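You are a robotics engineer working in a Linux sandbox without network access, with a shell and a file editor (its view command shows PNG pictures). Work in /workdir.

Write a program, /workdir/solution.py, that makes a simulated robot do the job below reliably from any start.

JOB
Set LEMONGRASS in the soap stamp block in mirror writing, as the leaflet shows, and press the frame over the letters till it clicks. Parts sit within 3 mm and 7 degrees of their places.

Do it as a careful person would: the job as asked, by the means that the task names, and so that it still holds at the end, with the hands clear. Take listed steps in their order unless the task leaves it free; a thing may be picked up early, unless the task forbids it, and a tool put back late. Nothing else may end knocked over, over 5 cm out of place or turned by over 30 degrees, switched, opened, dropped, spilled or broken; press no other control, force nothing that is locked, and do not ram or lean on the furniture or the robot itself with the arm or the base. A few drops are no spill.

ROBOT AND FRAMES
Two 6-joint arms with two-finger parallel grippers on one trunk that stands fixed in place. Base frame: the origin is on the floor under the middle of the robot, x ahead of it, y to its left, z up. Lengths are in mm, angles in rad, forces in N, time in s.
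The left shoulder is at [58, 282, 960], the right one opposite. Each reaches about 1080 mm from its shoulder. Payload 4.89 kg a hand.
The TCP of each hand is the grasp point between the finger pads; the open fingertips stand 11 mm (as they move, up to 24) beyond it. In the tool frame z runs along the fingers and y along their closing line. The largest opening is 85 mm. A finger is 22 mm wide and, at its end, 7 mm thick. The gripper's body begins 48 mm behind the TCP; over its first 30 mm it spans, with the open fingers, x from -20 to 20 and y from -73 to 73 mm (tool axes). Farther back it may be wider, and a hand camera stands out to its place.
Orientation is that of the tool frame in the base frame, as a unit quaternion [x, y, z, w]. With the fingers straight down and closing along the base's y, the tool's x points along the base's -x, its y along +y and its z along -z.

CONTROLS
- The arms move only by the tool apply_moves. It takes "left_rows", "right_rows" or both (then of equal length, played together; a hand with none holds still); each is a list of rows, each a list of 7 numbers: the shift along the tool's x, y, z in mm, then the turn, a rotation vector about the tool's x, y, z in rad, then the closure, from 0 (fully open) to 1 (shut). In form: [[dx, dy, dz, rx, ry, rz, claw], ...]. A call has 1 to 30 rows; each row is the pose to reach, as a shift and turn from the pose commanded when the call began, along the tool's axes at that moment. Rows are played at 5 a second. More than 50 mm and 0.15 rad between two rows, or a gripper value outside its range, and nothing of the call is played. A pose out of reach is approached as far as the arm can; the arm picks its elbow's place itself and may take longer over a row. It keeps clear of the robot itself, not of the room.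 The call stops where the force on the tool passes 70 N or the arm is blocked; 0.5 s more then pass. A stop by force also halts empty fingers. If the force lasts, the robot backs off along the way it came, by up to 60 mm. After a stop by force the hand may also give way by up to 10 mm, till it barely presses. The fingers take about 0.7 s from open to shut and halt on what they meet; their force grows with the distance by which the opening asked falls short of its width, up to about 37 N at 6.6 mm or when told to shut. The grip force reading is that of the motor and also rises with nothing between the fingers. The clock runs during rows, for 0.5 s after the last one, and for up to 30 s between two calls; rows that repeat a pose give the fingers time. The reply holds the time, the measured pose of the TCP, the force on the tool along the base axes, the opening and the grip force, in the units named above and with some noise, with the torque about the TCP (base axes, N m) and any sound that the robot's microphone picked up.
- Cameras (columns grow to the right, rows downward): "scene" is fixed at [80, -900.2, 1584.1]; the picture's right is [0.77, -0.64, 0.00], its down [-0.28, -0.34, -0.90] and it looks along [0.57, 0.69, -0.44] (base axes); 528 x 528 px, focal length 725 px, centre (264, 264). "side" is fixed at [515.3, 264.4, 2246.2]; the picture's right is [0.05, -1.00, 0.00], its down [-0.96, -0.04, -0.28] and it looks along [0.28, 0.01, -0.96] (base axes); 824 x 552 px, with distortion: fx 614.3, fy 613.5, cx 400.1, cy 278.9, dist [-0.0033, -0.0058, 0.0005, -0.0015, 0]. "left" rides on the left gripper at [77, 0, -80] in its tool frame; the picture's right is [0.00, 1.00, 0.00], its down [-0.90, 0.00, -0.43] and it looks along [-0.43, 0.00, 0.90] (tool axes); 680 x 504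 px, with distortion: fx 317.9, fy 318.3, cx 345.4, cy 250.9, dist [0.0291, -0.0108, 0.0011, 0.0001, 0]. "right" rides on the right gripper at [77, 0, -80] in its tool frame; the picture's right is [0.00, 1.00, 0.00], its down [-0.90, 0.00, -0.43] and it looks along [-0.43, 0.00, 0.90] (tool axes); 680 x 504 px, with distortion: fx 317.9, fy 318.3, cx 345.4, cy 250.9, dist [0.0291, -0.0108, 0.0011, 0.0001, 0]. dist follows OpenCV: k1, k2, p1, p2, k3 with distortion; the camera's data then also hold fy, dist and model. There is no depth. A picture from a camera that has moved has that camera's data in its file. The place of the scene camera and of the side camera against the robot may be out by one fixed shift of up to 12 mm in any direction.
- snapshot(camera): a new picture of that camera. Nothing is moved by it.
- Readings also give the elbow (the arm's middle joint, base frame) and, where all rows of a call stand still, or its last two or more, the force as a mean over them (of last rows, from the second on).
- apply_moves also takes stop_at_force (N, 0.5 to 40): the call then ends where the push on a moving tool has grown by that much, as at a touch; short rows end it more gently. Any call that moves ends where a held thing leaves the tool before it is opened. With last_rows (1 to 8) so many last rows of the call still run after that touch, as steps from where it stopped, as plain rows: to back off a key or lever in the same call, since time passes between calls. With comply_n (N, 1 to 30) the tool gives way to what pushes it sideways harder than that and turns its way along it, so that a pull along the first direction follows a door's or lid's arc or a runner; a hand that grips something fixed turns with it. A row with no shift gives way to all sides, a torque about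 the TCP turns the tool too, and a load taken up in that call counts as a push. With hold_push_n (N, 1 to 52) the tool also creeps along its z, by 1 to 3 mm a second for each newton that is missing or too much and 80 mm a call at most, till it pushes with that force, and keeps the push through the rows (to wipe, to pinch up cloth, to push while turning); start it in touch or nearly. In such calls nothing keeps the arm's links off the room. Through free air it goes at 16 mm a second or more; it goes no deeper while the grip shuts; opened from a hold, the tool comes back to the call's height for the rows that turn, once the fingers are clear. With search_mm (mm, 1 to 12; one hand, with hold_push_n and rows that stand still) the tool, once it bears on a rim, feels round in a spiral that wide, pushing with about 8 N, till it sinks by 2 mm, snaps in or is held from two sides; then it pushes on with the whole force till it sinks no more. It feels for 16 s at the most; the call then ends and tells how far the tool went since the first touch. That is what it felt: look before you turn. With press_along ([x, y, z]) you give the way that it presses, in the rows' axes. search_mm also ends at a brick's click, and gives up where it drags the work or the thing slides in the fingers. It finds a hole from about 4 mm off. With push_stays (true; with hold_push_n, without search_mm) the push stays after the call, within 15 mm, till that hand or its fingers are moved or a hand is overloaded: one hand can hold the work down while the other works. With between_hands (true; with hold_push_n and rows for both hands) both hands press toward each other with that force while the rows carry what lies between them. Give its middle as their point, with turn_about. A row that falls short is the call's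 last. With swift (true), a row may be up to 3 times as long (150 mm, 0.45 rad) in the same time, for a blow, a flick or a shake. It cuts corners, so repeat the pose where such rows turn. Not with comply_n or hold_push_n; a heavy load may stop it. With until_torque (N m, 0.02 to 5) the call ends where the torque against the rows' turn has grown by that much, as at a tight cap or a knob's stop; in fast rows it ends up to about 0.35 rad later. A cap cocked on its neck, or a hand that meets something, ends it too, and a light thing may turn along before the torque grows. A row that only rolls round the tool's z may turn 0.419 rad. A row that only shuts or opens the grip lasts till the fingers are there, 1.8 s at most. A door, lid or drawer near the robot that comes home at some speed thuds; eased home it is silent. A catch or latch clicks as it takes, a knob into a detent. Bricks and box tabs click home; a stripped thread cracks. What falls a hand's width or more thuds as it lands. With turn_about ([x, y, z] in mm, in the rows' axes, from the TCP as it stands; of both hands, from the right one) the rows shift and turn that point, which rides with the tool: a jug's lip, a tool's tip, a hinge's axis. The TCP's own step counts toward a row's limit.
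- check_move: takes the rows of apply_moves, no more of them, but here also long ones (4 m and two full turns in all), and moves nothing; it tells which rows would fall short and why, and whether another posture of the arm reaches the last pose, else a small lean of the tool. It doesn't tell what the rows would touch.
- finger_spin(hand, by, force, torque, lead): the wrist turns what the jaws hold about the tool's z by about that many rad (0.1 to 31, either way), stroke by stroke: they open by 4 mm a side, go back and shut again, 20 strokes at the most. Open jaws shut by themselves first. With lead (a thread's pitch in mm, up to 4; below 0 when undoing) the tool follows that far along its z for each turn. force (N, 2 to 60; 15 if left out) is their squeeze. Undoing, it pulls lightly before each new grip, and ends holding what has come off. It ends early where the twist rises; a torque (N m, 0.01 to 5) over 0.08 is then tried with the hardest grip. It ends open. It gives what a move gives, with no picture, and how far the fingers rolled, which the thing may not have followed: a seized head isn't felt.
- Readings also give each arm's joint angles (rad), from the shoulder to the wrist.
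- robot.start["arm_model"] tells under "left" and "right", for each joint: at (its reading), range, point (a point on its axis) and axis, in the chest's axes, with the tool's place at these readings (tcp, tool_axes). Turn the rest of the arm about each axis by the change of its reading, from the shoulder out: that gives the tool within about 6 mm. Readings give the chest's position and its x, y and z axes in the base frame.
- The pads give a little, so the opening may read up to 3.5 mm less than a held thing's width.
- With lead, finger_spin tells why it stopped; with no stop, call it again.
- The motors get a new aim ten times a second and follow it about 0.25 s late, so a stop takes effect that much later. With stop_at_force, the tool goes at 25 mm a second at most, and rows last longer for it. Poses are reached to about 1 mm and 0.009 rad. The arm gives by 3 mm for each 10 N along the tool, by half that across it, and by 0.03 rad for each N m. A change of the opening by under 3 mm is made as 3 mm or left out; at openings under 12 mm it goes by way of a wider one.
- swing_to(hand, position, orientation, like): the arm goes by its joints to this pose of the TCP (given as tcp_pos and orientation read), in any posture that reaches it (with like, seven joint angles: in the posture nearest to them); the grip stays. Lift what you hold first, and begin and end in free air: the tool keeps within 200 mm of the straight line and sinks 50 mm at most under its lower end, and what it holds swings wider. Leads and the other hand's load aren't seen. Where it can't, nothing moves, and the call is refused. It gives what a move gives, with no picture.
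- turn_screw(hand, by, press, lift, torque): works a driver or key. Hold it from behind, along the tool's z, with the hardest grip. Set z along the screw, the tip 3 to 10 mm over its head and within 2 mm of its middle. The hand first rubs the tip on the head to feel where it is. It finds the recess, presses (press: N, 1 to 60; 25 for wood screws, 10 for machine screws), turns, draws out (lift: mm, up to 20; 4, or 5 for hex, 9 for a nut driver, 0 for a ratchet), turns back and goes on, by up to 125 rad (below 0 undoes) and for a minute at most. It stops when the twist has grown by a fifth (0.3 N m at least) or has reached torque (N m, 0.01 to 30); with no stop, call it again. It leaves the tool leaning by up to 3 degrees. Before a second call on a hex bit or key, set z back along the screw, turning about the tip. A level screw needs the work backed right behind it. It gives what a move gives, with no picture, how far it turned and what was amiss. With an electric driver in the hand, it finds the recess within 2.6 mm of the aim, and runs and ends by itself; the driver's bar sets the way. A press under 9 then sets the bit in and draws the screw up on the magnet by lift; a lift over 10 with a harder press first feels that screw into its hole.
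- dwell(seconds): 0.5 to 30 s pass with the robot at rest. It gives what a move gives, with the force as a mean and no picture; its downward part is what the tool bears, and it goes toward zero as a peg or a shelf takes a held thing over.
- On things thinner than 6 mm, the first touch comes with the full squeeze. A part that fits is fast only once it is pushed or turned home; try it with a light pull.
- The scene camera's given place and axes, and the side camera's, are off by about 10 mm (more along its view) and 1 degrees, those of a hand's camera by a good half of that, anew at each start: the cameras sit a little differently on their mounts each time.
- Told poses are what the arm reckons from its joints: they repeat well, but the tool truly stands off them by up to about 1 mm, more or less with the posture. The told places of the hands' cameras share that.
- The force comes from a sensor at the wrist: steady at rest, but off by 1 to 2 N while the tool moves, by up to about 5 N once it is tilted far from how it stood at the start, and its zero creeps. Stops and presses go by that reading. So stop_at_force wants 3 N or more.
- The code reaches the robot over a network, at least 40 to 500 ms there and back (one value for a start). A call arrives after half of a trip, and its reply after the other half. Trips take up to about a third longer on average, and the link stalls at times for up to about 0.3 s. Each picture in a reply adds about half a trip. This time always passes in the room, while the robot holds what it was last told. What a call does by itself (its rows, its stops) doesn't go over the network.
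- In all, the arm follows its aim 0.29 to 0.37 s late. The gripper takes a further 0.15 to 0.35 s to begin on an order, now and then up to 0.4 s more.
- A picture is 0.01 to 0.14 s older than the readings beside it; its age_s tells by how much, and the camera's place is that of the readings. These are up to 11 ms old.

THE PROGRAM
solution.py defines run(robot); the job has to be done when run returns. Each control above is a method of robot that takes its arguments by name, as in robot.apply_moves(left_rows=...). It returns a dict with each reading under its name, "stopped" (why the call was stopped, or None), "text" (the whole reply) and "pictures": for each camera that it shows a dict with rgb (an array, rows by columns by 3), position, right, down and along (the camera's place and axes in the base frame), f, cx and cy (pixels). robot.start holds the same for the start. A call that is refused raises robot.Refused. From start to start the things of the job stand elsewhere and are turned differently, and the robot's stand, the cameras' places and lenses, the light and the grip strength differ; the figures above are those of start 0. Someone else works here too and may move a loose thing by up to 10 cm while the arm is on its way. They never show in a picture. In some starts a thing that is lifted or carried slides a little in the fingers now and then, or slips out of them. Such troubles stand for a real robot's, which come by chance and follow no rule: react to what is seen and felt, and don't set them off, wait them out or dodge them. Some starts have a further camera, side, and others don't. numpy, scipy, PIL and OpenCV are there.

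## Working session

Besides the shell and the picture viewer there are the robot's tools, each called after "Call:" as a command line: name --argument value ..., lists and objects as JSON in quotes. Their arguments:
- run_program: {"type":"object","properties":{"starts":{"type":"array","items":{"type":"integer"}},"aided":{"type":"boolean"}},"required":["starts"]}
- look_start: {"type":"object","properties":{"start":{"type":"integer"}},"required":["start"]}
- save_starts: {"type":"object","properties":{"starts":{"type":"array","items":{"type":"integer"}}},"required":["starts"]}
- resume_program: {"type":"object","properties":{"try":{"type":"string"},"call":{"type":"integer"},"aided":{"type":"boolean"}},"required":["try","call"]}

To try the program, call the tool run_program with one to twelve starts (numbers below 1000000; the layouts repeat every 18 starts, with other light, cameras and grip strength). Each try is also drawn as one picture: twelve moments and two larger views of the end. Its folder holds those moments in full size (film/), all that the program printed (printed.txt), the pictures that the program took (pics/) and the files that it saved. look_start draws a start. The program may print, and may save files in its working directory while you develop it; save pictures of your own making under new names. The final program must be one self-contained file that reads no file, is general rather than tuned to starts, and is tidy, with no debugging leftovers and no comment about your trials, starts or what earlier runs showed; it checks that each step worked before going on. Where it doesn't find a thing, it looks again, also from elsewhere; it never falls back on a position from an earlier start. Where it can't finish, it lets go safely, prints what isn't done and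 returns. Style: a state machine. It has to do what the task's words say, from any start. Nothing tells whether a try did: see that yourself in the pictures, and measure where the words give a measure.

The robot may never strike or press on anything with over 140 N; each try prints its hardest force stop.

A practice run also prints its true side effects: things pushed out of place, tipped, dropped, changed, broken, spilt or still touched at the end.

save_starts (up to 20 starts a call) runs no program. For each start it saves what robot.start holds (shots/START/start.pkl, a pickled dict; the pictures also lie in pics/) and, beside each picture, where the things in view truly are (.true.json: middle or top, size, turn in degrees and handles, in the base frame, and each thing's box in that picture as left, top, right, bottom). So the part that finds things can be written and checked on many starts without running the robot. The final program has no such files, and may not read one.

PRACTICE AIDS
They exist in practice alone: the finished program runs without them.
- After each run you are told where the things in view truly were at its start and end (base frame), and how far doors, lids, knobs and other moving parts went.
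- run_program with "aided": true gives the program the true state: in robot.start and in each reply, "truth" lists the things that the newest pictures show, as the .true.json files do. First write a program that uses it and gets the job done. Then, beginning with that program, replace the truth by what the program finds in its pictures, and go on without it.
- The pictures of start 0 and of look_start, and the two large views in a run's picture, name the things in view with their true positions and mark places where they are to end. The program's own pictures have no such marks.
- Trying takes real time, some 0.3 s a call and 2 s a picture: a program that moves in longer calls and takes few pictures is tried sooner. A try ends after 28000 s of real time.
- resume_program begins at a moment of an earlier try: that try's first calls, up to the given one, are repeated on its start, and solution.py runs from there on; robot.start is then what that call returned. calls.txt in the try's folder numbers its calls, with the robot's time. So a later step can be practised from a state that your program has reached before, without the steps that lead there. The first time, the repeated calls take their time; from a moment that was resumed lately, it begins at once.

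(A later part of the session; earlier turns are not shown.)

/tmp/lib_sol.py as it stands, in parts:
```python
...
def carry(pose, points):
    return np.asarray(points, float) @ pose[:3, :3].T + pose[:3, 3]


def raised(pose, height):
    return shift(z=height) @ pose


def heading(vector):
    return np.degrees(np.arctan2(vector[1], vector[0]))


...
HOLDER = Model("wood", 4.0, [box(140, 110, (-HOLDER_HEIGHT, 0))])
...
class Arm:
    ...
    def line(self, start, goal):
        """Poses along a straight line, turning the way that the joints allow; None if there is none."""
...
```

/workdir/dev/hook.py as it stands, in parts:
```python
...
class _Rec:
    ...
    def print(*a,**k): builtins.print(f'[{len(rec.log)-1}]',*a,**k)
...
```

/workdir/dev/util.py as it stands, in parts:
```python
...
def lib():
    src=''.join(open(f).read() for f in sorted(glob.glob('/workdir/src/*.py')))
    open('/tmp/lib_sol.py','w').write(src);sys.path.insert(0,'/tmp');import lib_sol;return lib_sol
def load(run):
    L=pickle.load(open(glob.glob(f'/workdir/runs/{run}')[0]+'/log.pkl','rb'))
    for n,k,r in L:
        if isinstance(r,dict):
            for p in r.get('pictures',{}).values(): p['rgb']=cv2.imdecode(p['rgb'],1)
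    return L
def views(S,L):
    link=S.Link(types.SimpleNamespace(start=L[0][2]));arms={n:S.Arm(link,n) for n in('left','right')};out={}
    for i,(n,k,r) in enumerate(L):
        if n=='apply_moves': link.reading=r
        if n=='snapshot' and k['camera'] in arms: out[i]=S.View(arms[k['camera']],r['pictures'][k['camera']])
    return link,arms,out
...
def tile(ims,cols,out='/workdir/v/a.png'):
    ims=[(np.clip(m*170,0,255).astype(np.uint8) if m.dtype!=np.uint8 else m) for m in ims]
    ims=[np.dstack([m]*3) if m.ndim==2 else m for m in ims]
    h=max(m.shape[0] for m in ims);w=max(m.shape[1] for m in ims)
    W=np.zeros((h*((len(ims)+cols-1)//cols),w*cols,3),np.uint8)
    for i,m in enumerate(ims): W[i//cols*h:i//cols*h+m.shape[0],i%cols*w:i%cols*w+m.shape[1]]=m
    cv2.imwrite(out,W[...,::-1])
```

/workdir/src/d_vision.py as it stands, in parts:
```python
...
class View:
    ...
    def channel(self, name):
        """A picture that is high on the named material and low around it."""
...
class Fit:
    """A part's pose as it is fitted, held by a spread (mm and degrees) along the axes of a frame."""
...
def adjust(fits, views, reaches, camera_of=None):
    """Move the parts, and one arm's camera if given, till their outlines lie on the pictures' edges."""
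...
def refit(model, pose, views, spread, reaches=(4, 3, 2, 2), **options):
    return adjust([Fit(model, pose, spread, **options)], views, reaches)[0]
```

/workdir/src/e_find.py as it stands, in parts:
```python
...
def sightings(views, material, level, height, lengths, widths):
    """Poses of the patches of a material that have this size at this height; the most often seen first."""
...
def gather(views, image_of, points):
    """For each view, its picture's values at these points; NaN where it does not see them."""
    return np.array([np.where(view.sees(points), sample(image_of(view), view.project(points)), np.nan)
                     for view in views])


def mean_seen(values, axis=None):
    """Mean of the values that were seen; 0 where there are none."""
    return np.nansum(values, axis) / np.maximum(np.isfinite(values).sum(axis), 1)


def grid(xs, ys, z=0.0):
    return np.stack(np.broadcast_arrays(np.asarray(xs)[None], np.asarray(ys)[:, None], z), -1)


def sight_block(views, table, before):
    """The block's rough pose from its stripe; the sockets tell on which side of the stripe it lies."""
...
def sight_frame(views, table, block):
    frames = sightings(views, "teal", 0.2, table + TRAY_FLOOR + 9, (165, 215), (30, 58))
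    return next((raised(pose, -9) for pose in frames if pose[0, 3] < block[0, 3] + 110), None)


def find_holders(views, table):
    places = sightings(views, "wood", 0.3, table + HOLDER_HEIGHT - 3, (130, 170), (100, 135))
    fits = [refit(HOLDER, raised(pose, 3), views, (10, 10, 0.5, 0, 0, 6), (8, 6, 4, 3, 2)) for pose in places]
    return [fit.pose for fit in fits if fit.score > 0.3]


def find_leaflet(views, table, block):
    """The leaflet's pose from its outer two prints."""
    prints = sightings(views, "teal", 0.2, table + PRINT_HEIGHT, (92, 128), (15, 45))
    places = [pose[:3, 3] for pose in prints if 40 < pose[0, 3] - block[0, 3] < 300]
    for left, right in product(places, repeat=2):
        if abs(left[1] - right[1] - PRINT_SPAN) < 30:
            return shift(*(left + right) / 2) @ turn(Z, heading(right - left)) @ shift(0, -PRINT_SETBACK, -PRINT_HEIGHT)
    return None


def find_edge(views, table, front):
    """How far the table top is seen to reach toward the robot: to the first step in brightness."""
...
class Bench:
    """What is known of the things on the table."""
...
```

Call:
run_program --starts '[0,2,3,4,5,6,7,12,14,15]'

```text
start 0: the program ran to its end; ended at 140 s after 68 calls; force stops 0; side effects: none; picture: runs/008_start0/film.png
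truly, at the start (base frame, mm): soap stamp block middle [793.0, -6.0, 910.0], turned -87.0 degrees; letter l middle [876.0, -292.0, 907.0], turned 180.0 degrees; letter e middle [807.0, 224.0, 924.0], turned 94.0 degrees; letter m middle [766.0, 136.0, 911.0], turned 104.0 degrees; letter o middle [810.0, 179.0, 924.0], turned -86.0 degrees; letter n middle [773.0, -309.0, 907.0], turned -57.0 degrees; letter g middle [652.0, -90.0, 911.0], turned 79.0 degrees; letter r middle [748.0, 265.0, 924.0], turned -86.0 degrees; letter a middle [752.0, -150.0, 924.0], turned -90.0 degrees; letter s middle [751.0, 220.0, 924.0], turned -86.0 degrees; letter s middle [808.0, -195.0, 924.0], turned -90.0 degrees; stamp frame middle [694.0, 22.0, 910.0], turned -98.0 degrees; brown letter holder middle [779.0, 222.0, 909.0], turned -86.0 degrees; letter t middle [803.0, 269.0, 924.0], turned -86.0 degrees; letter p middle [752.0, -240.0, 924.0], turned -90.0 degrees; narrow white tray middle [694.0, 22.0, 903.0], turned -98.0 degrees
truly, at the end (base frame, mm): soap stamp block middle [793.0, -6.0, 910.0], turned -87.0 degrees; letter l middle [876.0, -292.0, 907.0], turned 180.0 degrees; letter e middle [807.0, 224.0, 924.0], turned 94.0 degrees; letter m middle [766.0, 136.0, 911.0], turned 104.0 degrees; letter o middle [810.0, 179.0, 924.0], turned -86.0 degrees; letter n middle [773.0, -309.0, 907.0], turned -57.0 degrees; letter g middle [652.0, -90.0, 911.0], turned 79.0 degrees; letter r middle [748.0, 265.0, 924.0], turned -86.0 degrees; letter a middle [752.0, -150.0, 924.0], turned -90.0 degrees; letter s middle [751.0, 220.0, 924.0], turned -86.0 degrees; letter s middle [808.0, -195.0, 924.0], turned -90.0 degrees; stamp frame middle [694.0, 22.0, 910.0],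 turned -98.0 degrees
[16] [793.  -9. 920.] [696.  19. 904.] [851.  24. 900.]
[27] left [-1.   4.2 -6.8  0.3  0.4  0.3] [(array([792.9,  -6.5, 920.2]), '-86.97 0.95'), (array([694.4,  21. , 904.2]), '-97.65 0.69')]
[54] right [ 6.8 -5.4 -1.4 -0.2 -0.3  0.7] [(array([792.1,  -6. , 920. ]), '-86.96 0.94'), (array([693.7,  21.4, 903.7]), '-97.66 0.63')]
cpu 2.902700934

start 2: the program crashed; ended at 31 s after 16 calls; force stops 0; side effects: none; picture: runs/008_start2/film.png
truly, at the start (base frame, mm): soap stamp block middle [732.0, -40.0, 910.0], turned -91.0 degrees; letter l middle [642.0, -350.0, 911.0], turned -46.0 degrees; letter e middle [758.0, 165.0, 924.0], turned 90.0 degrees; letter m middle [702.0, 120.0, 924.0], turned -90.0 degrees; letter o middle [733.0, 84.0, 914.0], turned 90.0 degrees; letter n middle [759.0, -351.0, 907.0], turned -117.0 degrees; letter g middle [758.0, -200.0, 924.0], turned 90.0 degrees; letter r middle [702.0, 210.0, 924.0], turned -90.0 degrees; letter a middle [631.0, -188.0, 907.0], turned -108.0 degrees; letter s middle [750.0, 291.0, 907.0], turned 20.0 degrees; letter s middle [758.0, -245.0, 924.0], turned -90.0 degrees; stamp frame middle [613.0, -5.0, 910.0], turned -84.0 degrees; letter p middle [702.0, -290.0, 924.0], turned -90.0 degrees; beige letter holder middle [730.0, -245.0, 909.0], turned -90.0 degrees; narrow white tray middle [613.0, -5.0, 903.0], turned -84.0 degrees; letter t middle [758.0, 210.0, 924.0], turned -90.0 degrees
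truly, at the end (base frame, mm): soap stamp block middle [732.0, -40.0, 910.0], turned -91.0 degrees; letter l middle [642.0, -350.0, 911.0], turned -46.0 degrees; letter e middle [758.0, 165.0, 924.0], turned 90.0 degrees; letter m middle [702.0, 120.0, 924.0], turned -90.0 degrees; letter o middle [733.0, 84.0, 914.0], turned 90.0 degrees; letter n middle [759.0, -351.0, 907.0], turned -117.0 degrees; letter g middle [758.0, -200.0, 924.0], turned 90.0 degrees; letter r middle [702.0, 210.0, 924.0], turned -90.0 degrees; letter a middle [631.0, -188.0, 907.0], turned -108.0 degrees; letter s middle [750.0, 291.0, 907.0], turned 20.0 degrees; letter s middle [758.0, -245.0, 924.0], turned -90.0 degrees; stamp frame middle [613.0, -5.0, 910.0], turned -84.0 degrees; letter p middle [702.0, -290.0, 924.0], turned -90.0 degrees
cpu 0.899788638
Traceback (most recent call last):
  File "solution.py", line 778, in run
    try: _run(rec)
         ~~~~^^^^^
  File "solution.py", line 741, in run
    print(B.block[:3,3].round(),B.frame[:3,3].round(),B.leaflet[:3,3].round())
                                                      ~~~~~~~~~^^^^^^
TypeError: 'NoneType' object is not subscriptable

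start 3: the program ran to its end; ended at 141 s after 65 calls; force stops 0; side effects: none; picture: runs/008_start3/film.png
truly, at the start (base frame, mm): soap stamp block middle [831.0, -106.0, 910.0], turned -96.0 degrees; letter l middle [792.0, -313.0, 924.0], turned -93.0 degrees; letter e middle [896.0, 202.0, 911.0], turned 98.0 degrees; letter m middle [820.0, 18.0, 911.0], turned -14.0 degrees; letter o middle [854.0, 71.0, 924.0], turned -89.0 degrees; letter n middle [845.0, -361.0, 924.0], turned -93.0 degrees; letter g middle [850.0, -271.0, 924.0], turned 87.0 degrees; letter r middle [797.0, 160.0, 924.0], turned -90.0 degrees; letter a middle [794.0, -268.0, 924.0], turned -93.0 degrees; letter s middle [797.0, 115.0, 924.0], turned -90.0 degrees; letter s middle [847.0, -316.0, 924.0], turned -93.0 degrees; stamp frame middle [729.0, -85.0, 910.0], turned -85.0 degrees; letter p middle [789.0, -358.0, 924.0], turned -93.0 degrees; narrow white tray middle [729.0, -85.0, 903.0], turned -85.0 degrees; beige letter holder middle [819.0, -314.0, 909.0], turned -93.0 degrees
truly, at the end (base frame, mm): soap stamp block middle [831.0, -106.0, 910.0], turned -96.0 degrees; letter l middle [792.0, -313.0, 924.0], turned -93.0 degrees; letter e middle [896.0, 202.0, 911.0], turned 98.0 degrees; letter m middle [820.0, 18.0, 911.0], turned -14.0 degrees; letter o middle [854.0, 71.0, 924.0], turned -89.0 degrees; letter n middle [845.0, -361.0, 924.0], turned -93.0 degrees; letter g middle [850.0, -271.0, 924.0], turned 87.0 degrees; letter r middle [797.0, 160.0, 924.0], turned -90.0 degrees; letter a middle [794.0, -268.0, 924.0], turned -93.0 degrees; letter s middle [797.0, 115.0, 924.0], turned -90.0 degrees; letter s middle [847.0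, -316.0, 924.0], turned -93.0 degrees; stamp frame middle [729.0, -85.0, 910.0], turned -85.0 degrees
[16] [ 829. -105.  920.] [727. -85. 904.] [894. -58. 900.]
[25] no view left [778.06632301 -94.85460127 912.        ] 85
[25] left [ 0.6  5.6  6.7  0.3  0.3 -0.2] [(array([ 831.2, -105.9,  920.7]), '-96.43 0.95'), (array([729.2, -85.1, 904.3]), '-85.46 0.75')]
[51] right [-0.7 -0.6 -5.6 -0.1 -0.2  0.5] [(array([ 831.3, -105.5,  920.6]), '-96.36 0.92'), (array([729.2, -84.7, 904.3]), '-85.40 0.71')]
cpu 2.776597032

start 4: the program crashed; ended at 32 s after 16 calls; force stops 0; side effects: none; picture: runs/008_start4/film.png
truly, at the start (base frame, mm): soap stamp block middle [786.0, 49.0, 910.0], turned -84.0 degrees; letter l middle [752.0, -145.0, 924.0], turned -90.0 degrees; letter e middle [698.0, 267.0, 911.0], turned -87.0 degrees; letter m middle [753.0, 228.0, 924.0], turned -94.0 degrees; letter o middle [809.0, 224.0, 924.0], turned -94.0 degrees; letter n middle [840.0, -267.0, 907.0], turned 90.0 degrees; letter g middle [808.0, -100.0, 924.0], turned 90.0 degrees; letter r middle [882.0, 321.0, 907.0], turned 179.0 degrees; letter a middle [752.0, -100.0, 924.0], turned -90.0 degrees; letter s middle [756.0, 273.0, 924.0], turned -94.0 degrees; letter s middle [673.0, -178.0, 907.0], turned -49.0 degrees; stamp frame middle [681.0, 75.0, 910.0], turned -87.0 degrees; letter t middle [815.0, 314.0, 924.0], turned -94.0 degrees; brown letter holder middle [784.0, 271.0, 909.0], turned -94.0 degrees; narrow white tray middle [681.0, 75.0, 903.0], turned -87.0 degrees; letter p middle [752.0, -190.0, 924.0], turned -90.0 degrees
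truly, at the end (base frame, mm): soap stamp block middle [786.0, 49.0, 910.0], turned -84.0 degrees; letter l middle [752.0, -145.0, 924.0], turned -90.0 degrees; letter e middle [698.0, 267.0, 911.0], turned -87.0 degrees; letter m middle [753.0, 228.0, 924.0], turned -94.0 degrees; letter o middle [809.0, 224.0, 924.0], turned -94.0 degrees; letter n middle [840.0, -267.0, 907.0], turned 90.0 degrees; letter g middle [808.0, -100.0, 924.0], turned 90.0 degrees; letter r middle [882.0, 321.0, 907.0], turned 179.0 degrees; letter a middle [752.0, -100.0, 924.0], turned -90.0 degrees; letter s middle [756.0, 273.0, 924.0], turned -94.0 degrees; letter s middle [673.0, -178.0, 907.0], turned -49.0 degrees; stamp frame middle [681.0, 75.0, 910.0], turned -87.0 degrees
cpu 0.812133561
Traceback (most recent call last):
  File "solution.py", line 778, in run
    try: _run(rec)
         ~~~~^^^^^
  File "solution.py", line 741, in run
    print(B.block[:3,3].round(),B.frame[:3,3].round(),B.leaflet[:3,3].round())
                                                      ~~~~~~~~~^^^^^^
TypeError: 'NoneType' object is not subscriptable

start 5: the program crashed; ended at 33 s after 16 calls; force stops 0; side effects: none; picture: runs/008_start5/film.png
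truly, at the start (base frame, mm): soap stamp block middle [837.0, -101.0, 910.0], turned -98.0 degrees; letter l middle [875.0, -400.0, 907.0], turned 86.0 degrees; letter e middle [843.0, 117.0, 924.0], turned 84.0 degrees; letter m middle [783.0, 77.0, 924.0], turned -96.0 degrees; letter o middle [839.0, 72.0, 924.0], turned -96.0 degrees; letter n middle [858.0, -340.0, 924.0], turned -90.0 degrees; letter g middle [858.0, -250.0, 924.0], turned 90.0 degrees; letter r middle [792.0, 167.0, 924.0], turned -96.0 degrees; letter a middle [802.0, -250.0, 924.0], turned -90.0 degrees; letter s middle [870.0, 237.0, 907.0], turned -7.0 degrees; letter s middle [729.0, -353.0, 907.0], turned 28.0 degrees; stamp frame middle [723.0, -82.0, 910.0], turned -84.0 degrees
truly, at the end (base frame, mm): soap stamp block middle [837.0, -101.0, 910.0], turned -98.0 degrees; letter l middle [875.0, -400.0, 907.0], turned 86.0 degrees; letter e middle [843.0, 117.0, 924.0], turned 84.0 degrees; letter m middle [783.0, 77.0, 924.0], turned -96.0 degrees; letter o middle [839.0, 72.0, 924.0], turned -96.0 degrees; letter n middle [858.0, -340.0, 924.0], turned -90.0 degrees; letter g middle [858.0, -250.0, 924.0], turned 90.0 degrees; letter r middle [792.0, 167.0, 924.0], turned -96.0 degrees; letter a middle [802.0, -250.0, 924.0], turned -90.0 degrees; letter s middle [870.0, 237.0, 907.0], turned -7.0 degrees; letter s middle [729.0, -353.0, 907.0], turned 28.0 degrees; stamp frame middle [723.0, -82.0, 910.0], turned -84.0 degrees
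cpu 0.790403686
Traceback (most recent call last):
  File "solution.py", line 778, in run
    try: _run(rec)
         ~~~~^^^^^
  File "solution.py", line 741, in run
    print(B.block[:3,3].round(),B.frame[:3,3].round(),B.leaflet[:3,3].round())
                                                      ~~~~~~~~~^^^^^^
TypeError: 'NoneType' object is not subscriptable

start 6: the program crashed; ended at 31 s after 16 calls; force stops 0; side effects: none; picture: runs/008_start6/film.png
truly, at the start (base frame, mm): soap stamp block middle [783.0, 18.0, 910.0], turned 83.0 degrees; letter l middle [764.0, -107.0, 907.0], turned -147.0 degrees; letter e middle [808.0, 215.0, 924.0], turned 90.0 degrees; letter m middle [752.0, 170.0, 924.0], turned -90.0 degrees; letter o middle [808.0, 170.0, 924.0], turned -90.0 degrees; letter n middle [795.0, -240.0, 924.0], turned -81.0 degrees; letter g middle [781.0, -151.0, 924.0], turned 99.0 degrees; letter r middle [697.0, 324.0, 911.0], turned 34.0 degrees; letter a middle [725.0, -160.0, 924.0], turned -81.0 degrees; letter s middle [752.0, 215.0, 924.0], turned -90.0 degrees; letter s middle [788.0, -196.0, 924.0], turned -81.0 degrees; stamp frame middle [660.0, 9.0, 910.0], turned -90.0 degrees; letter p middle [740.0, -249.0, 924.0], turned -81.0 degrees; narrow white tray middle [660.0, 9.0, 903.0], turned -90.0 degrees; beige letter holder middle [760.0, -200.0, 909.0], turned -81.0 degrees; brown letter holder middle [780.0, 215.0, 909.0], turned -90.0 degrees
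truly, at the end (base frame, mm): soap stamp block middle [783.0, 18.0, 910.0], turned 83.0 degrees; letter l middle [764.0, -107.0, 907.0], turned -147.0 degrees; letter e middle [808.0, 215.0, 924.0], turned 90.0 degrees; letter m middle [752.0, 170.0, 924.0], turned -90.0 degrees; letter o middle [808.0, 170.0, 924.0], turned -90.0 degrees; letter n middle [795.0, -240.0, 924.0], turned -81.0 degrees; letter g middle [781.0, -151.0, 924.0], turned 99.0 degrees; letter r middle [697.0, 324.0, 911.0], turned 34.0 degrees; letter a middle [725.0, -160.0, 924.0], turned -81.0 degrees; letter s middle [752.0, 215.0, 924.0], turned -90.0 degrees; letter s middle [788.0, -196.0, 924.0], turned -81.0 degrees; stamp frame middle [660.0, 9.0, 910.0], turned -90.0 degrees
cpu 0.783007031
Traceback (most recent call last):
  File "solution.py", line 778, in run
    try: _run(rec)
         ~~~~^^^^^
  File "solution.py", line 741, in run
    print(B.block[:3,3].round(),B.frame[:3,3].round(),B.leaflet[:3,3].round())
                                                      ~~~~~~~~~^^^^^^
TypeError: 'NoneType' object is not subscriptable

start 7: the program crashed; ended at 31 s after 16 calls; force stops 0; side effects: none; picture: runs/008_start7/film.png
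truly, at the start (base frame, mm): soap stamp block middle [788.0, 2.0, 910.0], turned -86.0 degrees; letter l middle [719.0, -274.0, 914.0], turned 42.0 degrees; letter e middle [808.0, 215.0, 924.0], turned 90.0 degrees; letter m middle [739.0, 111.0, 907.0], turned 89.0 degrees; letter o middle [808.0, 170.0, 924.0], turned -90.0 degrees; letter n middle [871.0, -242.0, 907.0], turned 4.0 degrees; letter g middle [808.0, -150.0, 924.0], turned 90.0 degrees; letter r middle [752.0, 260.0, 924.0], turned -90.0 degrees; letter a middle [752.0, -150.0, 924.0], turned -90.0 degrees; letter s middle [684.0, 190.0, 907.0], turned 79.0 degrees; letter s middle [808.0, -195.0, 924.0], turned -90.0 degrees; stamp frame middle [684.0, 4.0, 910.0], turned -93.0 degrees; letter p middle [752.0, -240.0, 924.0], turned -90.0 degrees; letter t middle [808.0, 260.0, 924.0], turned -90.0 degrees; brown letter holder middle [780.0, 215.0, 909.0], turned -90.0 degrees; beige letter holder middle [780.0, -195.0, 909.0], turned -90.0 degrees
truly, at the end (base frame, mm): soap stamp block middle [788.0, 2.0, 910.0], turned -86.0 degrees; letter l middle [719.0, -274.0, 914.0], turned 42.0 degrees; letter e middle [808.0, 215.0, 924.0], turned 90.0 degrees; letter m middle [739.0, 111.0, 907.0], turned 89.0 degrees; letter o middle [808.0, 170.0, 924.0], turned -90.0 degrees; letter n middle [871.0, -242.0, 907.0], turned 4.0 degrees; letter g middle [808.0, -150.0, 924.0], turned 90.0 degrees; letter r middle [752.0, 260.0, 924.0], turned -90.0 degrees; letter a middle [752.0, -150.0, 924.0], turned -90.0 degrees; letter s middle [684.0, 190.0, 907.0], turned 79.0 degrees; letter s middle [808.0, -195.0, 924.0], turned -90.0 degrees; stamp frame middle [684.0, 4.0, 910.0], turned -93.0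 degrees
cpu 0.887647041
Traceback (most recent call last):
  File "solution.py", line 778, in run
    try: _run(rec)
         ~~~~^^^^^
  File "solution.py", line 741, in run
    print(B.block[:3,3].round(),B.frame[:3,3].round(),B.leaflet[:3,3].round())
                                                      ~~~~~~~~~^^^^^^
TypeError: 'NoneType' object is not subscriptable

start 12: the program crashed; ended at 31 s after 16 calls; force stops 0; side effects: none; picture: runs/008_start12/film.png
truly, at the start (base frame, mm): soap stamp block middle [837.0, -53.0, 910.0], turned -82.0 degrees; letter l middle [802.0, -245.0, 924.0], turned -90.0 degrees; letter e middle [765.0, 194.0, 911.0], turned 177.0 degrees; letter m middle [802.0, 120.0, 924.0], turned -90.0 degrees; letter o middle [858.0, 120.0, 924.0], turned -90.0 degrees; letter n middle [858.0, -290.0, 924.0], turned -90.0 degrees; letter g middle [733.0, -232.0, 907.0], turned -146.0 degrees; letter r middle [876.0, 272.0, 907.0], turned 52.0 degrees; letter a middle [802.0, -200.0, 924.0], turned -90.0 degrees; letter s middle [850.0, 68.0, 907.0], turned -135.0 degrees; letter s middle [866.0, -400.0, 911.0], turned -22.0 degrees; stamp frame middle [735.0, -37.0, 910.0], turned -88.0 degrees; brown letter holder middle [830.0, 165.0, 909.0], turned -90.0 degrees; letter t middle [858.0, 210.0, 924.0], turned -90.0 degrees; narrow white tray middle [735.0, -37.0, 903.0], turned -88.0 degrees; letter p middle [802.0, -290.0, 924.0], turned -90.0 degrees
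truly, at the end (base frame, mm): soap stamp block middle [837.0, -53.0, 910.0], turned -82.0 degrees; letter l middle [802.0, -245.0, 924.0], turned -90.0 degrees; letter e middle [765.0, 194.0, 911.0], turned 177.0 degrees; letter m middle [802.0, 120.0, 924.0], turned -90.0 degrees; letter o middle [858.0, 120.0, 924.0], turned -90.0 degrees; letter n middle [858.0, -290.0, 924.0], turned -90.0 degrees; letter g middle [733.0, -232.0, 907.0], turned -146.0 degrees; letter r middle [876.0, 272.0, 907.0], turned 52.0 degrees; letter a middle [802.0, -200.0, 924.0], turned -90.0 degrees; letter s middle [850.0, 68.0, 907.0], turned -135.0 degrees; letter s middle [866.0, -400.0, 911.0], turned -22.0 degrees; stamp frame middle [735.0, -37.0, 910.0], turned -88.0 degrees
cpu 0.823479861
Traceback (most recent call last):
  File "solution.py", line 778, in run
    try: _run(rec)
         ~~~~^^^^^
  File "solution.py", line 741, in run
    print(B.block[:3,3].round(),B.frame[:3,3].round(),B.leaflet[:3,3].round())
                                                      ~~~~~~~~~^^^^^^
TypeError: 'NoneType' object is not subscriptable

start 14: the program ran to its end; ended at 147 s after 67 calls; force stops 0; side effects: none; picture: runs/008_start14/film.png
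truly, at the start (base frame, mm): soap stamp block middle [699.0, -53.0, 910.0], turned -92.0 degrees; letter l middle [643.0, -270.0, 924.0], turned -87.0 degrees; letter e middle [707.0, 169.0, 924.0], turned 87.0 degrees; letter m middle [588.0, 69.0, 911.0], turned 133.0 degrees; letter o middle [705.0, 124.0, 924.0], turned -93.0 degrees; letter n middle [782.0, -317.0, 911.0], turned -93.0 degrees; letter g middle [697.0, -222.0, 924.0], turned 93.0 degrees; letter r middle [654.0, 217.0, 924.0], turned -93.0 degrees; letter a middle [641.0, -225.0, 924.0], turned -87.0 degrees; letter s middle [651.0, 172.0, 924.0], turned -93.0 degrees; letter s middle [699.0, -267.0, 924.0], turned -87.0 degrees; stamp frame middle [554.0, -99.0, 910.0], turned -89.0 degrees; narrow white tray middle [554.0, -99.0, 903.0], turned -89.0 degrees; letter p middle [646.0, -315.0, 924.0], turned -87.0 degrees; letter t middle [709.0, 214.0, 924.0], turned -93.0 degrees; brown letter holder middle [679.0, 171.0, 909.0], turned -93.0 degrees
truly, at the end (base frame, mm): soap stamp block middle [699.0, -53.0, 910.0], turned -92.0 degrees; letter l middle [643.0, -270.0, 924.0], turned -87.0 degrees; letter e middle [707.0, 169.0, 924.0], turned 87.0 degrees; letter m middle [588.0, 69.0, 911.0], turned 133.0 degrees; letter o middle [705.0, 124.0, 924.0], turned -93.0 degrees; letter n middle [782.0, -317.0, 911.0], turned -93.0 degrees; letter g middle [697.0, -222.0, 924.0], turned 93.0 degrees; letter r middle [654.0, 217.0, 924.0], turned -93.0 degrees; letter a middle [641.0, -225.0, 924.0], turned -87.0 degrees; letter s middle [651.0, 172.0, 924.0], turned -93.0 degrees; letter s middle [699.0, -267.0, 924.0], turned -87.0 degrees; stamp frame middle [554.0, -99.0, 910.0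], turned -89.0 degrees; letter p middle [646.0, -315.0, 924.0], turned -87.0 degrees; beige letter holder middle [671.0, -269.0, 909.0], turned -87.0 degrees
[16] [704. -50. 920.] [561. -96. 904.] [761. -34. 900.]
[27] left [-2.5 -0.9  0.6 -0.3 -0.4  0.1] [(array([699. , -52.5, 920.6]), '-92.20 0.98'), (array([554.8, -98.5, 903.7]), '-88.56 0.57')]
[53] right [-1.5 -1.  -6.4  0.4 -0.1 -0.3] [(array([698.9, -52.9, 919.7]), '-92.12 0.98'), (array([554.4, -99.1, 902.1]), '-88.64 0.53')]
cpu 2.742111691

start 15: the program ran to its end; ended at 131 s after 68 calls; force stops 0; side effects: none; picture: runs/008_start15/film.png
truly, at the start (base frame, mm): soap stamp block middle [800.0, 10.0, 910.0], turned -90.0 degrees; letter l middle [817.0, -105.0, 914.0], turned -180.0 degrees; letter e middle [845.0, 287.0, 914.0], turned -168.0 degrees; letter m middle [673.0, 244.0, 907.0], turned -176.0 degrees; letter o middle [808.0, 170.0, 924.0], turned -90.0 degrees; letter n middle [717.0, -302.0, 907.0], turned 120.0 degrees; letter g middle [808.0, -150.0, 924.0], turned 90.0 degrees; letter r middle [752.0, 260.0, 924.0], turned -90.0 degrees; letter a middle [752.0, -150.0, 924.0], turned -90.0 degrees; letter s middle [733.0, 136.0, 914.0], turned -92.0 degrees; letter s middle [683.0, -203.0, 911.0], turned -92.0 degrees; stamp frame middle [685.0, 10.0, 910.0], turned -90.0 degrees; letter p middle [752.0, -240.0, 924.0], turned -90.0 degrees; narrow white tray middle [685.0, 10.0, 903.0], turned -90.0 degrees; beige letter holder middle [780.0, -195.0, 909.0], turned -90.0 degrees; brown letter holder middle [780.0, 215.0, 909.0], turned -90.0 degrees
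truly, at the end (base frame, mm): soap stamp block middle [800.0, 10.0, 910.0], turned -90.0 degrees; letter l middle [817.0, -105.0, 914.0], turned -180.0 degrees; letter e middle [845.0, 287.0, 914.0], turned -168.0 degrees; letter m middle [673.0, 244.0, 907.0], turned -176.0 degrees; letter o middle [808.0, 170.0, 924.0], turned -90.0 degrees; letter n middle [717.0, -302.0, 907.0], turned 120.0 degrees; letter g middle [808.0, -150.0, 924.0], turned 90.0 degrees; letter r middle [752.0, 260.0, 924.0], turned -90.0 degrees; letter a middle [752.0, -150.0, 924.0], turned -90.0 degrees; letter s middle [733.0, 136.0, 914.0], turned -92.0 degrees; letter s middle [683.0, -203.0, 911.0], turned -92.0 degrees; stamp frame middle [685.0, 10.0, 910.0], turned -90.0 degrees
[16] [797.   5. 920.] [680.   6. 904.] [853. -12. 900.]
[27] left [ 1.4  3.7  0.1 -0.2  0.2  0.1] [(array([799.8,   9.7, 919.8]), '-89.96 0.95'), (array([684.7,   9.6, 903.9]), '-89.95 0.69')]
[54] right [ 3.2 -1.7 -4.7  0.3  0.3  0.6] [(array([799.9,   9.9, 918.9]), '-90.06 0.96'), (array([684.9,   9.9, 902.7]), '-90.08 0.69')]
cpu 2.791940849
```

```bash
cd /workdir/dev; cat > s6.py <<'E'
from util import *
S=lib();from lib_sol import *
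ims=[]
for s in (2,4,5,6,7,12):
    L=load(f'008_start{s}');link,arms,V=views(S,L);V=list(V.values())
    print(s,[[tuple(p[:2,3].round().astype(int).tolist()) for p in sightings([v],"teal",.2,966,(92,128),(15,45))] for v in V])
    if s in(2,7,12): ims+= [V[5].rgb[100:400],V[5].channel('teal')[100:400]*3]
tile(ims,2)
E
python s6.py
```

```text
2 [[(846, -51)], [], [(842, -43)], [], [(855, -41)], [(856, -39)]]
4 [[], [], [], [], [], []]
5 [[(940, -117)], [], [(925, 39), (942, -103)], [], [(949, -91)], [(951, -91)]]
6 [[], [], [], [], [(917, -39)], [(912, -39)]]
7 [[], [(884, 8)], [(885, 6)], [], [(892, 16)], [(874, 134), (890, 17)]]
12 [[], [], [(930, -63)], [], [(946, -69)], []]
```

View /workdir/v/a.png

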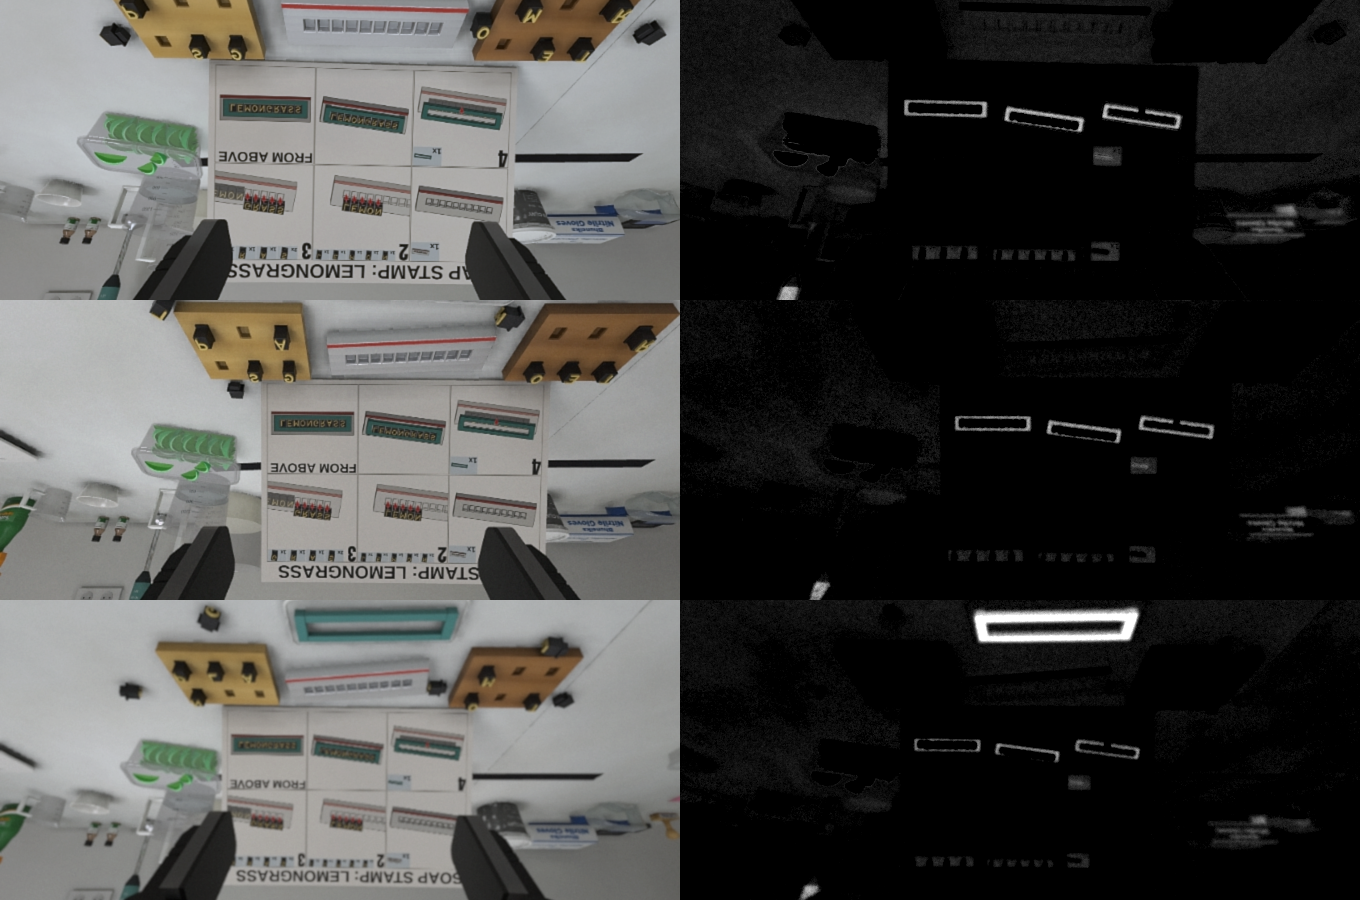

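```bash
cd /workdir/dev; cat > s6.py <<'E'
from util import *
S=lib();from lib_sol import *
def f(p): return None if p is None else f"({p[0,3]:.0f},{p[1,3]:.0f},{heading(p[:3,0]):.0f})"
for r in sorted(glob.glob('/workdir/runs/00[678]_*')):
    r=r.split('/')[-1];L=load(r);link,arms,V=views(S,L);V=list(V.values())[:6]
    b=sight_block(V,900,None)
    print(r,f(b),f(sight_frame(V,900,b)),f(find_leaflet(V,900,b)),[sum(len(sightings([v],"teal",t,966,(92,128),(15,48))) for v in V) for t in(.05,.07,.09,.12,.15)],round(find_edge(V,900,sight_frame(V,900,b)[0,3])-b[0,3]))
E
sed -i 's/sightings(views, "teal", 0.2, table + PRINT_HEIGHT, (92, 128), (15, 45))/sightings(views, "teal", 0.08, table + PRINT_HEIGHT, (92, 128), (15, 48))/' ../src/e_find.py
python s6.py
```

```text
006_start0 (792,-9,-87) (694,19,-98) (856,26,-88) [4, 4, 4, 4, 4] -186
006_start1 (789,-37,-99) (663,-9,-89) (848,9,-88) [4, 3, 3, 3, 5] -184
006_start11 (850,11,-90) (718,-12,-92) (904,47,-87) [4, 4, 3, 2, 1] -191
006_start12 (829,-54,-83) (730,-37,-89) (888,-71,-88) [3, 3, 2, 3, 3] -169
006_start14 (705,-51,-92) (561,-96,-88) (757,-35,-88) [9, 9, 9, 9, 6] -177
006_start15 (797,6,-90) (680,6,-90) (853,-11,-88) [4, 4, 4, 4, 4] -187
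006_start2 (736,-37,-91) (612,-2,-84) None [3, 3, 3, 3, 3] -178
006_start3 (829,-106,-97) (727,-85,-86) (897,-57,-90) [5, 4, 3, 3, 3] -174
006_start4 (781,54,-84) (679,81,-86) (849,42,-92) [6, 5, 5, 2, 2] -174
006_start5 (842,-103,-97) (727,-85,-83) (893,-93,-90) [3, 3, 5, 4, 4] -183
006_start6 (786,20,84) (661,9,-90) None [2, 2, 2, 1, 2] -181
006_start7 (788,2,-85) (681,3,-92) (834,8,-89) [4, 4, 4, 4, 4] -185
007_start11 (850,9,-90) (718,-13,-91) (902,47,-88) [7, 7, 5, 4, 3] -189
007_start14 (704,-50,-92) (561,-96,-88) (756,-33,-89) [9, 9, 9, 9, 9] -187
008_start0 (793,-9,-87) (696,19,-97) (857,26,-88) [9, 9, 9, 8, 8] -187
008_start12 (829,-53,-83) (731,-36,-88) (877,-57,-93) [10, 9, 8, 7, 5] -169
008_start14 (704,-50,-92) (561,-96,-88) (759,-35,-89) [10, 10, 11, 10, 9] -187
008_start15 (797,5,-90) (680,6,-90) (853,-12,-88) [9, 9, 9, 10, 10] -188
008_start2 (736,-38,-91) (612,-2,-84) (793,-38,-92) [8, 9, 9, 8, 8] -178
008_start3 (829,-105,-97) (727,-85,-86) (896,-55,-90) [6, 5, 8, 8, 9] -174
008_start4 (782,54,-84) (679,80,-87) (851,36,-91) [12, 8, 7, 4, 3] -177
008_start5 (841,-104,-97) (726,-85,-84) (891,-94,-90) [6, 6, 7, 9, 8] -182
008_start6 (783,19,83) (661,9,-90) (853,-39,-89) [7, 7, 6, 4, 4] -177
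008_start7 (786,2,-85) (680,3,-94) (832,9,-90) [9, 9, 9, 9, 8] -182
```

```bash
cd /workdir/dev; cat >> util.py <<'E'
def setup(S,run):
    L=load(run);link,arms,V=views(S,L);V=list(V.values());B=S.Bench()
    B.block=S.sight_block(V[:6],900,None);B.frame=S.sight_frame(V[:6],900,B.block);zs=[]
    for a in arms.values():
        own=[v for v in V if v.arm is a][:8]
        F=S.adjust([S.Fit(S.STRIPE,B.block,(20,20,15,0,0,9)),S.Fit(S.FRAME,B.frame,(20,20,15,0,0,9))],own,(18,14,10,7,5,3,2,2),a)
        a.calibrated=True;B.block,B.frame=F[0].pose,F[1].pose;zs.append(B.block[2,3])
    B.table=np.mean(zs)-20;B.tray=B.frame
    B.holders=S.find_holders(V,B.table);B.leaflet=S.find_leaflet(V,B.table,B.block);B.edge=S.find_edge(V,B.table,B.frame[0,3])
    return link,arms,V,B
def f(p): return None if p is None else f"({p[0,3]:.1f},{p[1,3]:.1f},{p[2,3]:.1f},{np.degrees(np.arctan2(p[1,0],p[0,0])):.1f})"
E
cat > s7.py <<'E'
from util import *
S=lib();from lib_sol import *
ims=[]
for r in('007_start11','008_start14','008_start3','008_start15'):
    link,arms,V,B=setup(S,r);print(r,f(B.block),[f(h) for h in B.holders],f(B.leaflet),B.edge)
    xs=np.arange(B.edge+330,B.edge,-1.5);ys=np.arange(430,-430,-1.5)
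    P=grid(xs,ys,B.table).swapaxes(0,1)
    im=np.dstack([np.nanmedian(gather(V,lambda v:v.rgb[...,c],P),0) for c in range(3)]);im=(np.nan_to_num(im).clip(0,1.3)*190).astype(np.uint8).copy()
    q=carry(B.leaflet,[[-218,0,0],[218,0,0]]);px=[(int((430-p[1])/1.5),int((xs[0]-p[0])/1.5)) for p in q];cv2.line(im,*px,(255,0,0))
    ims.append(im)
    ink=gather(V,lambda v:v.channel('black'),P+[0,0,10]);ims.append(mean_seen(np.where(np.isnan(ink),np.nan,ink>.68),0)*1.5)
tile(ims,2)
E
python s7.py 2>&1 | grep -v Warn
```

```text
007_start11 (850.3,10.4,919.3,-89.9) ['(830.2,-194.9,917.1,-90.0)'] (906.4,54.7,898.9,-90.0) 656.2076956077932
008_start14 (698.9,-52.9,919.7,-92.1) ['(671.7,-268.7,917.3,-86.7)', '(679.9,171.5,917.6,-92.6)'] (755.1,-37.1,900.1,-89.4) 506.4315984387638
008_start3 (831.3,-105.5,920.6,-96.4) ['(825.5,115.4,918.1,-89.5)', '(819.5,-314.3,917.8,-93.0)'] (898.1,-55.1,900.7,-89.1) 655.2317869458674
008_start15 (799.9,9.9,918.9,-90.1) ['(779.9,-195.2,916.7,-90.1)', '(779.8,215.0,917.2,-90.1)'] (855.2,-4.9,899.4,-91.5) 604.9306940940556
```

View /workdir/v/a.png

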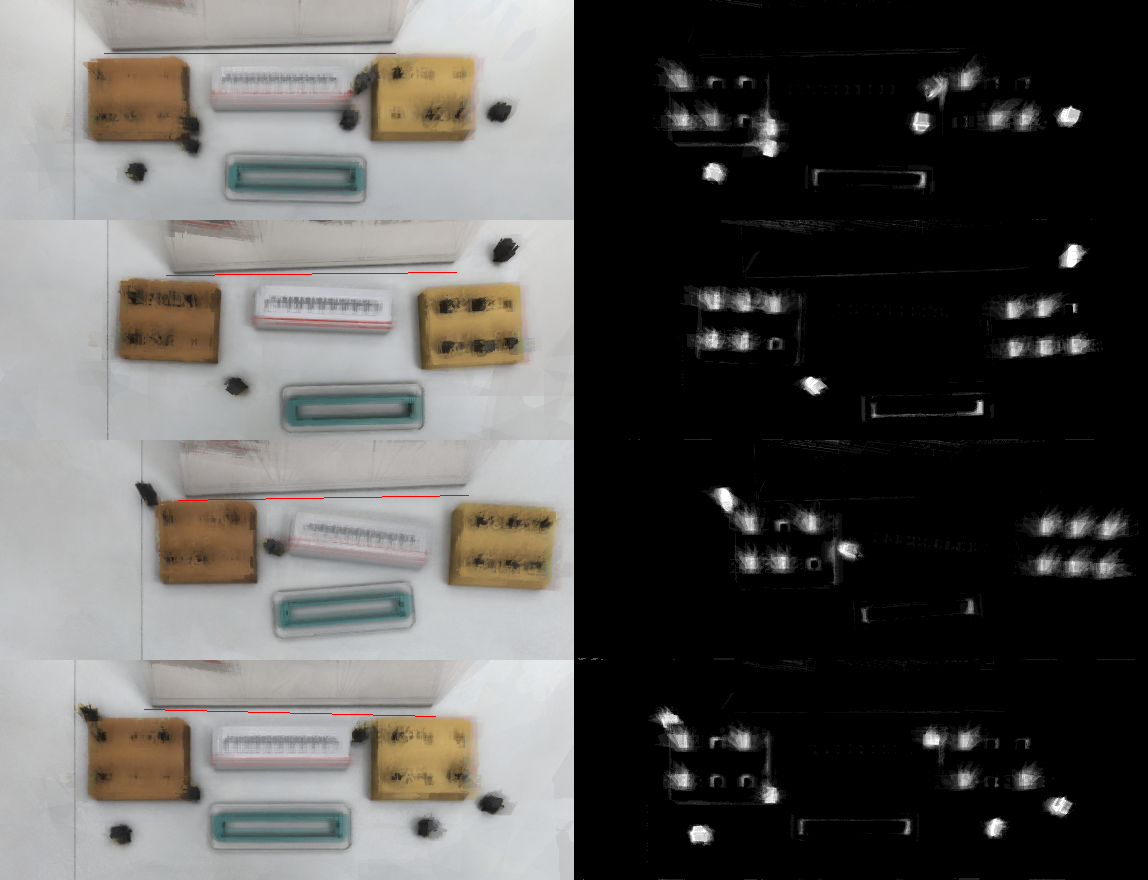

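```bash
cd /workdir/dev; cat > s7.py <<'E'
from util import *
S=lib();from lib_sol import *
link,arms,V,B=setup(S,'007_start11')
print([[f(p) for p in sightings([v],"wood",.3,915,(100,200),(60,160))] for v in V[:12]])
for p in sightings(V,"wood",.3,915,(130,170),(100,135)):
    ft=refit(HOLDER,raised(p,3),V,(10,10,.5,0,0,6),(8,6,4,3,2));print(f(p),f(ft.pose),ft.score)
W=[v for v in V if v.arm.name=='left'][-6:]
tile([W[1].rgb,W[1].channel('wood')*1.5,W[2].rgb,W[2].channel('black')*1.5],2)
E
python s7.py 2>&1 | grep -v Warn
```

```text
[['(824.6,213.3,915.0,-89.7)', '(826.4,-188.0,915.0,-90.0)'], ['(824.5,-192.3,915.0,-90.2)', '(824.7,209.9,915.0,-89.5)'], ['(824.4,209.4,915.0,-90.0)', '(825.7,-192.6,915.0,-90.8)'], ['(827.1,-191.9,915.0,-89.8)', '(843.7,163.3,915.0,-148.1)'], ['(826.4,212.6,915.0,-89.5)', '(826.7,-194.3,915.0,-90.0)'], ['(825.5,213.7,915.0,-90.5)', '(827.6,-193.7,915.0,-90.0)'], ['(831.2,-189.8,915.0,-90.6)'], ['(828.1,-187.6,915.0,-90.1)'], ['(821.5,202.0,915.0,-179.2)', '(829.7,-193.1,915.0,-90.0)'], ['(824.9,206.2,915.0,-89.2)', '(830.6,-190.8,915.0,-90.2)'], [], ['(830.7,202.4,915.0,-89.1)']]
(829.7,-192.1,915.0,-90.2) (830.2,-194.9,917.1,-90.0) 0.7381932731247861
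(825.9,211.5,915.0,-177.6) (817.5,210.7,917.2,-176.8) 0.07094673771371295
(1172.0,-143.7,915.0,-87.8) (1145.3,-149.5,918.7,-96.7) 0.07565268981642728
```

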